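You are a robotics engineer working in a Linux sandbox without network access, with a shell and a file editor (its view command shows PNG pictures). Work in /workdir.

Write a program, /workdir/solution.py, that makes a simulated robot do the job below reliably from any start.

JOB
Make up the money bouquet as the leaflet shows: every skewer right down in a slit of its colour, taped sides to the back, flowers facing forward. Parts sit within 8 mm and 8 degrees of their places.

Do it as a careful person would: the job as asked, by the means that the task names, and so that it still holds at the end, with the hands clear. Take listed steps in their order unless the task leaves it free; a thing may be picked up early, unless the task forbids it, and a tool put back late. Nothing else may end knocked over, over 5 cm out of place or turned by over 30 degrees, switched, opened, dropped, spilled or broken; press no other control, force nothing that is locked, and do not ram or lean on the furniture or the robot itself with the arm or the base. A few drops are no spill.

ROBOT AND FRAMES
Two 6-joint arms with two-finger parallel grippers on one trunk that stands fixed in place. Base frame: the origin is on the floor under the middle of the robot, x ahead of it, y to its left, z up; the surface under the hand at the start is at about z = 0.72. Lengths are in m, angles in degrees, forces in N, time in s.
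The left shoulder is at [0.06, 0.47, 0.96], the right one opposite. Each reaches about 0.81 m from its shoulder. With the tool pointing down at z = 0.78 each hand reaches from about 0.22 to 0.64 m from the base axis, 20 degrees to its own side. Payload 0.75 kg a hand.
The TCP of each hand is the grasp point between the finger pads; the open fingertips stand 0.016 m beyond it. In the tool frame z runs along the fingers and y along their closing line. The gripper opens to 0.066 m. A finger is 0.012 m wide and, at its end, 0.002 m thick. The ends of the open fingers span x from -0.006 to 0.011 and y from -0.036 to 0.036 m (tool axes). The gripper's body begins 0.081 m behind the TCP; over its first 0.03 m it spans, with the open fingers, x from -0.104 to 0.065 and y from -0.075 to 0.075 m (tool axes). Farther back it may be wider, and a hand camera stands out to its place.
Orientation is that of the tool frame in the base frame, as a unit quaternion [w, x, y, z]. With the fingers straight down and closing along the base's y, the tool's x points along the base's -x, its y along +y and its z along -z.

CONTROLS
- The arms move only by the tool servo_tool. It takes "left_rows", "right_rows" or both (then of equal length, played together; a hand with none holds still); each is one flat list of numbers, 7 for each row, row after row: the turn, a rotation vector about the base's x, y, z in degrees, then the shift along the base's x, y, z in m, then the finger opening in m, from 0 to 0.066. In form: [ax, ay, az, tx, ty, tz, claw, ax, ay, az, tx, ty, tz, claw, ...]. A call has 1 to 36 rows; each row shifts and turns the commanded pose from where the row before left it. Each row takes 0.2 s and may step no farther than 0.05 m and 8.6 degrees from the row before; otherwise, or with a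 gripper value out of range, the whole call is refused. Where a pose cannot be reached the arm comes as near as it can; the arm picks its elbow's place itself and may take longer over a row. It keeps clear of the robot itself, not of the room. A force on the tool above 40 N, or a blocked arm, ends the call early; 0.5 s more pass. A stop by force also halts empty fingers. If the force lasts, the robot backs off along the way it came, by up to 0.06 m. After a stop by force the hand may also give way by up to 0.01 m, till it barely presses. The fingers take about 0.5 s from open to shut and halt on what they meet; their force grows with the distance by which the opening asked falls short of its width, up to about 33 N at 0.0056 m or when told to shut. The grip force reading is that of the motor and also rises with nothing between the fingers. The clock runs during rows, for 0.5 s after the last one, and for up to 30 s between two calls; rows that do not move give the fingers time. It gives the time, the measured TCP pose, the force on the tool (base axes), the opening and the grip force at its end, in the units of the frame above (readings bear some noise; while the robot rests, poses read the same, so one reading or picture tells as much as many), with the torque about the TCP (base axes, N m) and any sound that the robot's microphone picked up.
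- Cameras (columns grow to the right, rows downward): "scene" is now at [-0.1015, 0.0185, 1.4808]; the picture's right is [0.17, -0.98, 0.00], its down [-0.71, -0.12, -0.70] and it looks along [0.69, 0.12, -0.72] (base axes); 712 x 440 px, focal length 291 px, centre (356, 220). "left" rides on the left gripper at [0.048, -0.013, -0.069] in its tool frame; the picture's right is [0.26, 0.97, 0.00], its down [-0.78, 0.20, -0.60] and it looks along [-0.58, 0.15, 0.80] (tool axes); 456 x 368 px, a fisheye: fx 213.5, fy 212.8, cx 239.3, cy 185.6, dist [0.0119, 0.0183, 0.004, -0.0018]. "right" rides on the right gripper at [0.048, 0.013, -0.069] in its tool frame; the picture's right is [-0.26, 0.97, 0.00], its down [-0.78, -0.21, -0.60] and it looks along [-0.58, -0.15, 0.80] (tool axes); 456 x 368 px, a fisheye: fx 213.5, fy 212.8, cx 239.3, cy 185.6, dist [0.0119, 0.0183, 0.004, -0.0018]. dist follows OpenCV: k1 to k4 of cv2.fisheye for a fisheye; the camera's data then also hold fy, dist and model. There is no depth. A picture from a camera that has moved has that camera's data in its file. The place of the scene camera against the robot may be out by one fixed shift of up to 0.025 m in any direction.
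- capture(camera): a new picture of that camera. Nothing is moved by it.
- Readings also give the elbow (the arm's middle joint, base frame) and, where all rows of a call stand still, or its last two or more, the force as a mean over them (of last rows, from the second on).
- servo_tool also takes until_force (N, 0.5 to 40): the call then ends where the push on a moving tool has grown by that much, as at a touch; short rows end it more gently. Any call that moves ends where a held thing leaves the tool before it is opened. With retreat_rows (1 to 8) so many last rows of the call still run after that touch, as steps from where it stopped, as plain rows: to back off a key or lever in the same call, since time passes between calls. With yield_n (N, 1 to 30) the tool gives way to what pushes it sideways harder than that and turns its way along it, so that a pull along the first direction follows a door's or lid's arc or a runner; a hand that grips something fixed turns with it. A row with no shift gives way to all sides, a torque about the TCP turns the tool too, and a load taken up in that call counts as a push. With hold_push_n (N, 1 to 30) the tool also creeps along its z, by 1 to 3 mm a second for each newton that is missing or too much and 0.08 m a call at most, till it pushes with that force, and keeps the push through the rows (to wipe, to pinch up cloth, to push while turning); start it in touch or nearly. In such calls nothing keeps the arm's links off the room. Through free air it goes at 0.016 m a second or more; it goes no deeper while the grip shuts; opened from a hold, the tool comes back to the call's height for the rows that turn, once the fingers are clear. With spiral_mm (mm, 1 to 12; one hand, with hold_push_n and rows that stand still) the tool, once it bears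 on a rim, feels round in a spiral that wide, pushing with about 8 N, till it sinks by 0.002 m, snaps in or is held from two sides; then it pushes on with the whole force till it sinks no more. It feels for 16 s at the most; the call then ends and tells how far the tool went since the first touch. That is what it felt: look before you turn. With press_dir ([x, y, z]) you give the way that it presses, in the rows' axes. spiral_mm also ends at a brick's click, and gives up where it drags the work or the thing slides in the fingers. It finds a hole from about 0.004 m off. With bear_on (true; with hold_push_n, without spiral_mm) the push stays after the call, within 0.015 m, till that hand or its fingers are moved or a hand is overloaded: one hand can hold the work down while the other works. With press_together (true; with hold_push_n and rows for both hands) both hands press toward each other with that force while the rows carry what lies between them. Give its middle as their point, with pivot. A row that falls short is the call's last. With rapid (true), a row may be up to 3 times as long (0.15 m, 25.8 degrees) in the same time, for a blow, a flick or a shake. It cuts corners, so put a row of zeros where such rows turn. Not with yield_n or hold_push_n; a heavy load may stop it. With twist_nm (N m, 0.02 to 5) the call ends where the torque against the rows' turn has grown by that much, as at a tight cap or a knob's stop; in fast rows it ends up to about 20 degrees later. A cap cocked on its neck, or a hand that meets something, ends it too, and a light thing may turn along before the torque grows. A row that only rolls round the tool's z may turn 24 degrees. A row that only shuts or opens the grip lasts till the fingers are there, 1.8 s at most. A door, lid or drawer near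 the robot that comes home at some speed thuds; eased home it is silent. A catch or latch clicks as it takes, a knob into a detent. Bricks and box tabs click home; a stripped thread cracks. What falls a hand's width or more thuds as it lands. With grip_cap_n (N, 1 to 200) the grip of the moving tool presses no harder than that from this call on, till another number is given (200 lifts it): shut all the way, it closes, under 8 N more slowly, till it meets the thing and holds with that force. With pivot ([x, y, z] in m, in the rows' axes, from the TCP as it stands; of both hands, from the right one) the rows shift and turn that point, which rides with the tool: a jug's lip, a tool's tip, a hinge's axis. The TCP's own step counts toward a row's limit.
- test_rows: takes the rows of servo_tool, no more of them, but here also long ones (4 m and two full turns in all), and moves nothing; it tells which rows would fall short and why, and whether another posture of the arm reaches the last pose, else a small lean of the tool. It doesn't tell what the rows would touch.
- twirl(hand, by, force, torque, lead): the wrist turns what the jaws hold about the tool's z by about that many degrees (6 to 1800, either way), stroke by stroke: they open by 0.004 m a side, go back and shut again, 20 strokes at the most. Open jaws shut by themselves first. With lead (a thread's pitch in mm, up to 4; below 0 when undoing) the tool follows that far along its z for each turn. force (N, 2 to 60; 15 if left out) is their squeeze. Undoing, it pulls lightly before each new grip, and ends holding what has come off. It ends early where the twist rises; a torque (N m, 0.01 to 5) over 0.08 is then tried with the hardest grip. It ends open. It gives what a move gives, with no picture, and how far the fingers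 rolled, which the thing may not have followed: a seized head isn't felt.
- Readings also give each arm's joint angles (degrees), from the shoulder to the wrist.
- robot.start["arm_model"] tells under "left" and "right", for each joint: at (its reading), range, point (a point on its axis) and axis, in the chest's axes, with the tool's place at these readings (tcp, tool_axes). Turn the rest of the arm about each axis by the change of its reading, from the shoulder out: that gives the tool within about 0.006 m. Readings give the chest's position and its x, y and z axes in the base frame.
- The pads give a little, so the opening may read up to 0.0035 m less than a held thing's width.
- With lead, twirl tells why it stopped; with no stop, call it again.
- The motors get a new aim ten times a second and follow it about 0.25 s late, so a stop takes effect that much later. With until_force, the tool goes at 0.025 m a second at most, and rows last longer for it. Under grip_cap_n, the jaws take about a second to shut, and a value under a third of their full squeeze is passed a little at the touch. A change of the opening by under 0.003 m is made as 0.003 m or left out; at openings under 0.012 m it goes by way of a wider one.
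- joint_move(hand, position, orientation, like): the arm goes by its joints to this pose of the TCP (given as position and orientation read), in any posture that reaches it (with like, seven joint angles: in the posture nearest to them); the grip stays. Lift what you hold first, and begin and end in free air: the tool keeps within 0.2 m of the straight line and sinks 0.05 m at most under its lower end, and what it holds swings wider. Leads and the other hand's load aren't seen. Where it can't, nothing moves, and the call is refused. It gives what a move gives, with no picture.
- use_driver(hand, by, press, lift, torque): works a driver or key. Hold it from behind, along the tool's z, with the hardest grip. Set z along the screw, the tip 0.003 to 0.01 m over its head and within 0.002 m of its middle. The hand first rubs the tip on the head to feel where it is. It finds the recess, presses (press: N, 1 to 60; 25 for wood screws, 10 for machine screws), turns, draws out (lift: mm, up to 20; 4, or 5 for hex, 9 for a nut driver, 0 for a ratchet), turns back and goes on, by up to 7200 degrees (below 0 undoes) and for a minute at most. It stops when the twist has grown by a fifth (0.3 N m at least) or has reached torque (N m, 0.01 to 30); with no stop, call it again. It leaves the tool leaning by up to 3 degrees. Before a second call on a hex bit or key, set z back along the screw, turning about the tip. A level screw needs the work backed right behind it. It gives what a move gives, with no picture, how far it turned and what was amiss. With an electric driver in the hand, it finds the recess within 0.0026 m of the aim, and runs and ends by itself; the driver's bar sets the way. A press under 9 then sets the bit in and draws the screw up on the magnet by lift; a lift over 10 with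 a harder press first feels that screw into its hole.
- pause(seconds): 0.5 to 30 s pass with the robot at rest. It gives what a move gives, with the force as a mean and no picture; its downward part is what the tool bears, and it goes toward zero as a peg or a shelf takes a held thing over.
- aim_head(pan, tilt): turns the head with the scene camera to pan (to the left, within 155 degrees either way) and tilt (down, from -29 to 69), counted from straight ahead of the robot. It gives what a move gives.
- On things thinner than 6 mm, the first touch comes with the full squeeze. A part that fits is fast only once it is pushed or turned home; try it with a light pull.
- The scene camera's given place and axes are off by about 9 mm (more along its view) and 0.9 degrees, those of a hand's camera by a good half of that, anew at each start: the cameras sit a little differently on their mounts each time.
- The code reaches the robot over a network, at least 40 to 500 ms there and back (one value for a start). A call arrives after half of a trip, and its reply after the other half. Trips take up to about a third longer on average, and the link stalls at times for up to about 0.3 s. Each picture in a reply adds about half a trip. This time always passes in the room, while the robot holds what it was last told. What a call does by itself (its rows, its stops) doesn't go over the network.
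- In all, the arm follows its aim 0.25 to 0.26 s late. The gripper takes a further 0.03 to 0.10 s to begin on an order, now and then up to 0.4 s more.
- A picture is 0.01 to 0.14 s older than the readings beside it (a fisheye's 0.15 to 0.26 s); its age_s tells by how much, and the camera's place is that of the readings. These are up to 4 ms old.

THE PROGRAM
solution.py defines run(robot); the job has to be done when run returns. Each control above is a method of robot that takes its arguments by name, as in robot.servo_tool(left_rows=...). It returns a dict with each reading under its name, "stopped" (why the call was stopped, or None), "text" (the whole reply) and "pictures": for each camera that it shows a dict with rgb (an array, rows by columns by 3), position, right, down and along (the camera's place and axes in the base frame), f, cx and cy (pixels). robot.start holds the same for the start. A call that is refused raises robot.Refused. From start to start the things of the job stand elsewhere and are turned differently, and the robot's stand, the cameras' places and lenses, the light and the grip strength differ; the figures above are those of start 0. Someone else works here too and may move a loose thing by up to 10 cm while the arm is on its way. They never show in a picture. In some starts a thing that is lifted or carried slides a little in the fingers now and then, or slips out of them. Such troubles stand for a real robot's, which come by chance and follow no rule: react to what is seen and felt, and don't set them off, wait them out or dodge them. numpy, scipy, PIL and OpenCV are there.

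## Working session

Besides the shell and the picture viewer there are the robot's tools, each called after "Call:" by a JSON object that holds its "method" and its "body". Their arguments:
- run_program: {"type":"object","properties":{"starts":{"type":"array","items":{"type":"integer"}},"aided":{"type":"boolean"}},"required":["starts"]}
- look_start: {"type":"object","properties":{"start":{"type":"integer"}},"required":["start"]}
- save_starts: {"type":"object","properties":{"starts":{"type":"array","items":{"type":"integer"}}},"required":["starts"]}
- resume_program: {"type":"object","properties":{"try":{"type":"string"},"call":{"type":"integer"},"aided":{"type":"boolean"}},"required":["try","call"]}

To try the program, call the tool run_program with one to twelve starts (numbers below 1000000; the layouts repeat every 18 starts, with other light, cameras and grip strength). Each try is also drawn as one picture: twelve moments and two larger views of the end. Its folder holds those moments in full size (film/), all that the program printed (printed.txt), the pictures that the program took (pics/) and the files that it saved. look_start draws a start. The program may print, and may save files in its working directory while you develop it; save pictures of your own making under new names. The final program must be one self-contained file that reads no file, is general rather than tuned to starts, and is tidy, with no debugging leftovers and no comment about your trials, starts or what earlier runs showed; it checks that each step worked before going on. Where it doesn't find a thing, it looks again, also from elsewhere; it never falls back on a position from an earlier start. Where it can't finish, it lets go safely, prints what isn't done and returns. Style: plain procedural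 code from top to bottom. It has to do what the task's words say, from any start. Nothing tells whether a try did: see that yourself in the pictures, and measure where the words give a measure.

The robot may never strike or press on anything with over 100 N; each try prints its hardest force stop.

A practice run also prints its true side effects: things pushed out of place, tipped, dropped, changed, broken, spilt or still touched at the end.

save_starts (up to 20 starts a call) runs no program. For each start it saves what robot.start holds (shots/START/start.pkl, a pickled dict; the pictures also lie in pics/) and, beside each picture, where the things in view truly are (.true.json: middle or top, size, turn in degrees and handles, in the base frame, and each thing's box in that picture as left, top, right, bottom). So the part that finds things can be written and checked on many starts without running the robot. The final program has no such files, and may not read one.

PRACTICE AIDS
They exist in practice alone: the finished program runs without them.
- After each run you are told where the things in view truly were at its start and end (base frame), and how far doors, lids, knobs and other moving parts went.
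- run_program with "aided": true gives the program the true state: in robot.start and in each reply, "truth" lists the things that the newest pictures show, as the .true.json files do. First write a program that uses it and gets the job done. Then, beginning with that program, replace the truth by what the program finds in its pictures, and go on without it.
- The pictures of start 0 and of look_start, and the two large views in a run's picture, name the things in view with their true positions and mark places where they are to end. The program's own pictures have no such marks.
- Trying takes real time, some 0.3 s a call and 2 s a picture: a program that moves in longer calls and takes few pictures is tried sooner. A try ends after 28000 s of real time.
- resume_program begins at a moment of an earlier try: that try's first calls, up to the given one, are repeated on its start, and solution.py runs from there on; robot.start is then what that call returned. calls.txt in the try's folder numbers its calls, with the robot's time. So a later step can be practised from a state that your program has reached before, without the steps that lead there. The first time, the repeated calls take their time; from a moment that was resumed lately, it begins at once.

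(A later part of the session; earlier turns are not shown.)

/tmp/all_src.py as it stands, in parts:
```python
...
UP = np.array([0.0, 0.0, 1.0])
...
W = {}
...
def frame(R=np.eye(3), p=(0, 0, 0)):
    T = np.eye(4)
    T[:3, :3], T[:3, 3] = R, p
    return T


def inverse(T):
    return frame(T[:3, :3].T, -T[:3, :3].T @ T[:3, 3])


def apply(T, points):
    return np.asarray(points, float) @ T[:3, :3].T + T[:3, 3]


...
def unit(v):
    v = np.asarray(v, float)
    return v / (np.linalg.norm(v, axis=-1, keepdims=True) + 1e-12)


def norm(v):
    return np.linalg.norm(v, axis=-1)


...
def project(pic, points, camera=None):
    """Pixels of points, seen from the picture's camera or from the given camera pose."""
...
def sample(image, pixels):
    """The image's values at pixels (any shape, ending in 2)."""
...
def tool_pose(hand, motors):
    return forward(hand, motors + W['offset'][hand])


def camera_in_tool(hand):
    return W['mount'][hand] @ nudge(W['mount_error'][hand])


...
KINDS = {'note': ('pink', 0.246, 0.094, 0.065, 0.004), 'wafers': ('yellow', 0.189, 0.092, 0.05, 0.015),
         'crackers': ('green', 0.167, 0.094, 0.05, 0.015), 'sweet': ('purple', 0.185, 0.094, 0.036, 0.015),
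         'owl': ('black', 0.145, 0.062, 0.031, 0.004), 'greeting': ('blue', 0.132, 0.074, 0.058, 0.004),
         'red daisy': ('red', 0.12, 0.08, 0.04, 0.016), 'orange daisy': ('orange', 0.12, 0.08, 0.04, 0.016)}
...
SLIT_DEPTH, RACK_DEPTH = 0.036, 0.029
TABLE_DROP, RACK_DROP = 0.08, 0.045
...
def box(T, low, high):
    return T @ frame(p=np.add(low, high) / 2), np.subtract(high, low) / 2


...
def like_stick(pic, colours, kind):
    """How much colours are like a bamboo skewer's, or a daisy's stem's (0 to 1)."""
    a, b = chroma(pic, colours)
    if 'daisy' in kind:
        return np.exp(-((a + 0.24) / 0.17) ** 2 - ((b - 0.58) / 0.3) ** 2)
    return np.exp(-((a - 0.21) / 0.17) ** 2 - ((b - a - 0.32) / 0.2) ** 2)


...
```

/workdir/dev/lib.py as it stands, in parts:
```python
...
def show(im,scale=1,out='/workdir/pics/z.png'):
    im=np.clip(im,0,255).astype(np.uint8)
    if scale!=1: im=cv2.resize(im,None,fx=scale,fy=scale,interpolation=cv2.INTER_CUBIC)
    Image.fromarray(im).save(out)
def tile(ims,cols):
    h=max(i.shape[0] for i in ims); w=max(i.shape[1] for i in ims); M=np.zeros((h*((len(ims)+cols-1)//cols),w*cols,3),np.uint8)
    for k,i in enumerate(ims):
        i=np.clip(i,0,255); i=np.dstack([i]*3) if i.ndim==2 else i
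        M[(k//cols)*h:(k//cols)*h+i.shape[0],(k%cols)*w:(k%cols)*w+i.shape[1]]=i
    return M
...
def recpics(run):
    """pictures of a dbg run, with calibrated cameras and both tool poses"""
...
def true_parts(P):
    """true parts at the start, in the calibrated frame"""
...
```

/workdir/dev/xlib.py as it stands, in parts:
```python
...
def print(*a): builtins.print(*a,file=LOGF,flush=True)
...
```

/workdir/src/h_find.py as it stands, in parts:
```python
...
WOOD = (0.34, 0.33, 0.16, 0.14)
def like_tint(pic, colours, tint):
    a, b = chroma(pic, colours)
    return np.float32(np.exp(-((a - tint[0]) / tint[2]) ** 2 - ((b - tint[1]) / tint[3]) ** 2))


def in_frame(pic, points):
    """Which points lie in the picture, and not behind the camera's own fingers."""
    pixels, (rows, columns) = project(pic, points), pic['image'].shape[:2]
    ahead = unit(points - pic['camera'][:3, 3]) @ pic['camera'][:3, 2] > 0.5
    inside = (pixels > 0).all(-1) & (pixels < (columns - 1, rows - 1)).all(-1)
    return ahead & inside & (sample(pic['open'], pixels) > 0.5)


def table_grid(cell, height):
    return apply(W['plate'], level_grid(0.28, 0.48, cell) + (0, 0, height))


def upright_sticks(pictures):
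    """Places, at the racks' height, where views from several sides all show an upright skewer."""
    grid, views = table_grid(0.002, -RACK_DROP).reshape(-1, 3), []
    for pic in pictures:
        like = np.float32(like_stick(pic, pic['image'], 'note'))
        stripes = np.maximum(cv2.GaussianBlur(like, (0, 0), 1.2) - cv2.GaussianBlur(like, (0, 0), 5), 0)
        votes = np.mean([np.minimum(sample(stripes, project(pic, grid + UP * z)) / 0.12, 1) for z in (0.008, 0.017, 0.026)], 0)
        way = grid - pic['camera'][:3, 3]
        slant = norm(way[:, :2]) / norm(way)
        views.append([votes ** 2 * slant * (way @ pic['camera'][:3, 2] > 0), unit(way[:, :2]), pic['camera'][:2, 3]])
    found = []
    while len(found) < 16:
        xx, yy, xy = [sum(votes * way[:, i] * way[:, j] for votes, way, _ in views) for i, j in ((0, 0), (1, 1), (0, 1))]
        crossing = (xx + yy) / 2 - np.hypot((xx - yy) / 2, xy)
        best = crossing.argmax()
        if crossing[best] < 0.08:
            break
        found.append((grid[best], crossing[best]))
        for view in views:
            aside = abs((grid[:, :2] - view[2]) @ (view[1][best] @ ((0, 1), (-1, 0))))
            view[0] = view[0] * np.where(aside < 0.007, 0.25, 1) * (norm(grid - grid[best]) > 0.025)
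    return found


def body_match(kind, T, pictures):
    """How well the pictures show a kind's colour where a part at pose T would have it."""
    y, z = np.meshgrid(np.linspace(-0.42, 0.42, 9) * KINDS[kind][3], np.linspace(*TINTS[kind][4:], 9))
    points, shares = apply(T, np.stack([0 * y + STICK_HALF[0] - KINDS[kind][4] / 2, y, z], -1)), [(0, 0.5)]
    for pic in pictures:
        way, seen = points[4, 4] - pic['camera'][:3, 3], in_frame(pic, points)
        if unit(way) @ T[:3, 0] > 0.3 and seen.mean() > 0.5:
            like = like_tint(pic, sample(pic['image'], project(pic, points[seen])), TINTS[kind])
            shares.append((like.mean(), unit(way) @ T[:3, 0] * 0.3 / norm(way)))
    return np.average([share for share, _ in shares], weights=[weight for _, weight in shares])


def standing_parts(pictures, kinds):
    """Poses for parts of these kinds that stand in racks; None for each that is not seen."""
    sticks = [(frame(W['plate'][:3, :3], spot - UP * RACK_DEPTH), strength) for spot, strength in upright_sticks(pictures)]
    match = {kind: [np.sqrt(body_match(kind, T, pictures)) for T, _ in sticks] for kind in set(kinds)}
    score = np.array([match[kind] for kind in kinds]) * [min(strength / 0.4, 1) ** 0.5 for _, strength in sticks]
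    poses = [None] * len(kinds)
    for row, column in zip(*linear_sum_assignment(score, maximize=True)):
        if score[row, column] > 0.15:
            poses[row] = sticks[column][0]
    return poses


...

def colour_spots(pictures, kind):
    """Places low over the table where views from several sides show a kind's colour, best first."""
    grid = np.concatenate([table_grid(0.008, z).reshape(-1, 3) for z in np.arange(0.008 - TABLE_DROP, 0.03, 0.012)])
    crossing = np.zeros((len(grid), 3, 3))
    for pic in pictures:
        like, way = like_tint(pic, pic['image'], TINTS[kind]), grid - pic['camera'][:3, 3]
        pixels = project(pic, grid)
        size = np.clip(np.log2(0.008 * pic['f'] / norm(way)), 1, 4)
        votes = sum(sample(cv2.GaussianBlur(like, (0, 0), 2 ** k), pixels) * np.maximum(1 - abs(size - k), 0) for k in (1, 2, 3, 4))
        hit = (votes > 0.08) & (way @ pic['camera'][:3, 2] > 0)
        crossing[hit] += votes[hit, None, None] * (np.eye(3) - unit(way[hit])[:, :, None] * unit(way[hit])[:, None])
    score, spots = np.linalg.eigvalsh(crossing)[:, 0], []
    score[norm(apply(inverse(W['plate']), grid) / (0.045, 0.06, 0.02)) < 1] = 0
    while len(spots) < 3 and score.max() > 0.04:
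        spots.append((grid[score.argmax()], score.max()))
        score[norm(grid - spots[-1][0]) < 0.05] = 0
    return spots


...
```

View /workdir/pics/z.png

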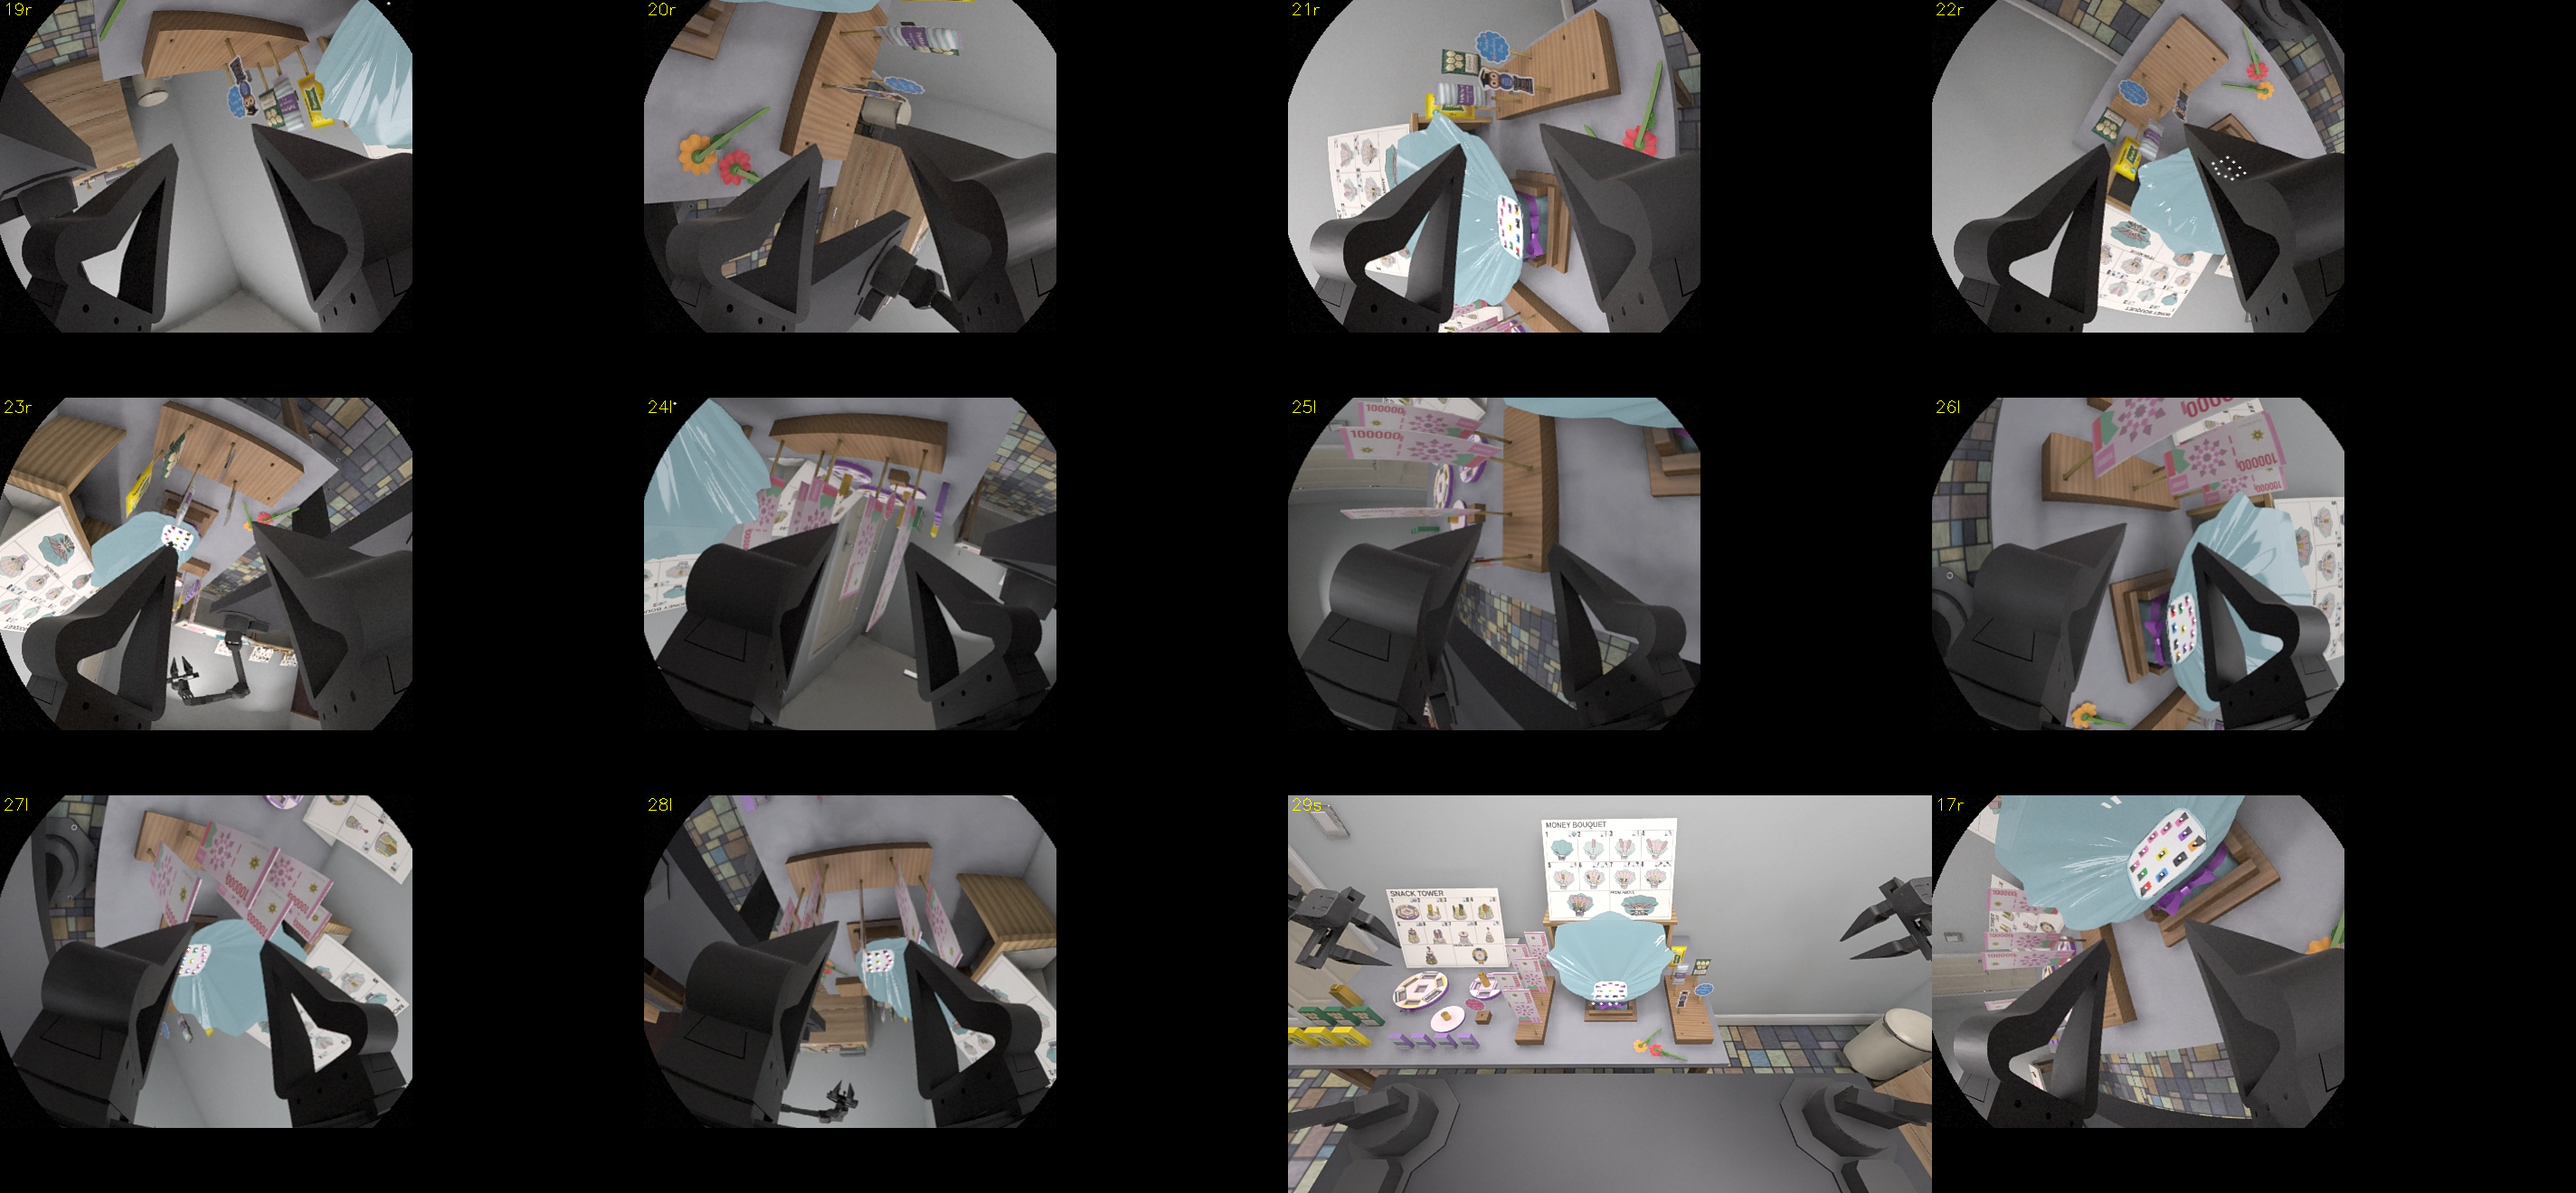

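```bash
cd /workdir && export OPENBLAS_NUM_THREADS=1 && python3 - <<'E'
import re
s=open('src/h_find.py').read()
a=s.index('def upright_sticks'); b=s.index('def body_match')
s=s[:a]+'''def wood_map(pictures, grid):
    """How surely a wooden rack stands at the points of a grid at the racks' height."""
    wood, seen = 0, 0.1
    for pic in pictures:
        way, like = grid - pic['camera'][:3, 3], like_tint(pic, pic['image'], WOOD)
        low = grid + UP * (RACK_DROP - TABLE_DROP + 0.003)
        weight = in_frame(pic, grid) * in_frame(pic, low) * np.maximum(-unit(way)[..., 2], 0) * (0.3 / norm(way)) ** 2
        wood = wood + weight * (np.minimum(sample(like, project(pic, grid)), sample(like, project(pic, low))) > 0.15)
        seen = seen + weight
    return wood / seen


def stick_votes(pic, grid):
    """How clearly a picture shows an upright skewer at each point of a grid, and from which way it sees it."""
    like = np.float32(like_stick(pic, pic['image'], 'note'))
    stripes = np.maximum(cv2.GaussianBlur(like, (0, 0), 1.2) - cv2.GaussianBlur(like, (0, 0), 5), 0)
    votes = np.mean([np.minimum(sample(stripes, project(pic, grid + UP * z)) / 0.12, 1) for z in (0.008, 0.017, 0.026)], 0)
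    way = grid - pic['camera'][:3, 3]
    return votes ** 2 * norm(way[..., :2]) / norm(way) * (way @ pic['camera'][:3, 2] > 0), unit(way[..., :2])


def crossing(votes, ways):
    """How strongly votes come from more than one direction."""
    xx, yy, xy = [(votes * ways[..., i] * ways[..., j]).sum(0) for i, j in ((0, 0), (1, 1), (0, 1))]
    return (xx + yy) / 2 - np.hypot((xx - yy) / 2, xy)


'''+s[b:]
a=s.index('def standing_parts'); b=s.index('def colour_spots')
s=s[:a]+'''def standing_parts(pictures, kinds, taken=()):
    """Kinds and poses of the parts that are seen to stand in the racks, away from places that are taken."""
    grid = table_grid(0.002, -RACK_DROP)
    wood = ndimage.grey_closing(wood_map(pictures, grid[::2, ::2]), 7).repeat(2, 0).repeat(2, 1)[:grid.shape[0], :grid.shape[1]]
    votes, ways = map(np.array, zip(*[stick_votes(pic, grid[wood > 0.15]) for pic in pictures]))
    strength = np.zeros(wood.shape)
    strength[wood > 0.15] = crossing(votes, ways)
    peaks = ((strength == ndimage.maximum_filter(strength, 11)) & (strength > 0.05))[wood > 0.15]
    spots, votes, ways = grid[wood > 0.15][peaks], votes[:, peaks], ways[:, peaks]
    poses = [frame(W['plate'][:3, :3], spot - UP * RACK_DEPTH) for spot in spots]
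    match = {kind: np.sqrt([body_match(kind, T, pictures) for T in poses]) for kind in set(kinds)}
    kinds, taken, found = list(kinds), list(taken), []
    while kinds and poses:
        for spot in taken:
            votes = votes * (norm((spots - spot)[:, :2]) > 0.04)
        score = np.array([match[kind] for kind in kinds]) * np.clip(crossing(votes, ways) / 0.8, 0, 1) ** 0.3
        row, best = np.unravel_index(score.argmax(), score.shape)
        if score[row, best] < 0.12:
            break
        found.append((kinds.pop(row), poses[best]))
        taken.append(spots[best])
        aside = ((spots - spots[best])[:, :2] @ ((0, 1), (-1, 0)) @ ways[:, best].T).T
        votes = votes * np.where(abs(aside) < 0.007, 0.4, 1)
    return found


def rack_boxes(pictures, spots):
    """Boxes for the wooden racks in which skewers stand at these places."""
    cell = 0.004
    grid = table_grid(cell, -RACK_DROP)
    solid = ndimage.binary_opening(ndimage.binary_closing(wood_map(pictures, grid) > 0.35, iterations=4), iterations=2)
    patches, flat, boxes = ndimage.label(solid)[0], apply(inverse(W['plate']), grid), []
    spots = apply(inverse(W['plate']), np.reshape(spots, (-1, 3)))
    for side in (-1, 1):
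        own = spots[spots[:, 1] * side > 0]
        near = np.unique(patches[cdist(flat.reshape(-1, 3), own).min(1, initial=1).reshape(solid.shape) < 0.02])
        points = np.vstack([flat[np.isin(patches, near[near > 0])], own - 0.016, own + 0.016])
        if len(points):
            boxes.append(box(W['plate'], (*points[:, :2].min(0) - cell, -0.1), (*points[:, :2].max(0) + cell, -RACK_DROP)))
    return boxes


'''+s[b:]
open('src/h_find.py','w').write(s)
E
cat > dev/sv.py <<'E'
"""sv.py RUN: survey detection against truth"""
exec(open('/workdir/dev/lib.py').read()); np.set_printoptions(precision=0); maps=[]
for run in sys.argv[1:]:
    P=recpics(run); n=next((i for i,p in enumerate(P) if p['extra'].get('parts')),len(P)); P=P[:n]; tp=true_parts(P); pics=[p for p in P if p['name']!='scene']
    for p in pics: p['camera']=tool_pose(p['name'],p['extra']['motors'][p['name']])@camera_in_tool(p['name'])
    t0=time.time(); kinds=['note']*5+list(KINDS)[1:6]; found=standing_parts(pics,kinds); print(run,len(pics),'%.1fs'%(time.time()-t0))
    print('  ',*['%s %d (%.2f)'%(k[:4],round(1000*min([norm(q['pose'][:2,3]-T[:2,3]) for q in tp if q['kind']==k],default=9)),body_match(k,T,pics)**0.5) for k,T in found])
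    for T,h in rack_boxes(pics,[T[:3,3]+UP*RACK_DEPTH for _,T in found]): c=apply(inverse(W['plate']),T[:3,3]); print('   rack',(c-h)[:2]*1000,(c+h)[:2]*1000)
    maps.append(wood_map(pics,table_grid(0.004,-RACK_DROP))*255)
show(tile(maps,2),2)
E
python3 dev/sv.py 016_start0 016_start7
```

```text
016_start0 28 1.2s
   note 3 (0.68) gree 3 (0.64) swee 3 (0.63) note 2 (0.76) note 1 (0.65) note 1 (0.73) owl 3 (0.49) note 2 (0.65) wafe 2 (0.47) crac 4 (0.30)
   rack [-168. -328.] [ 120. -200.]
   rack [-168.  212.] [116. 304.]
016_start7 27 1.2s
   note 6 (0.69) note 6 (0.74) note 9 (0.72) note 5 (0.65) gree 5 (0.54) swee 3 (0.52) note 6 (0.53) owl 5 (0.37) wafe 3 (0.35) crac 4 (0.27)
   rack [-168. -328.] [ 120. -200.]
   rack [-168.  208.] [120. 308.]
```

View /workdir/pics/z.png

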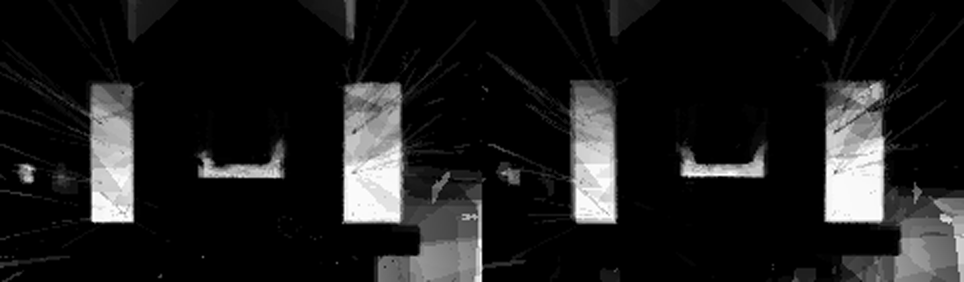

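```bash
cd /workdir && export OPENBLAS_NUM_THREADS=1 && ls pics | head -50; python3 - <<'E'
exec(open('/workdir/dev/lib.py').read())
P=recpics('016_start0'); im=P[29]['rgb'][20:140,275:435]; show(im,6)
E
```

```text
m0.png
m1.png
m2.png
z.png
z2.png
```

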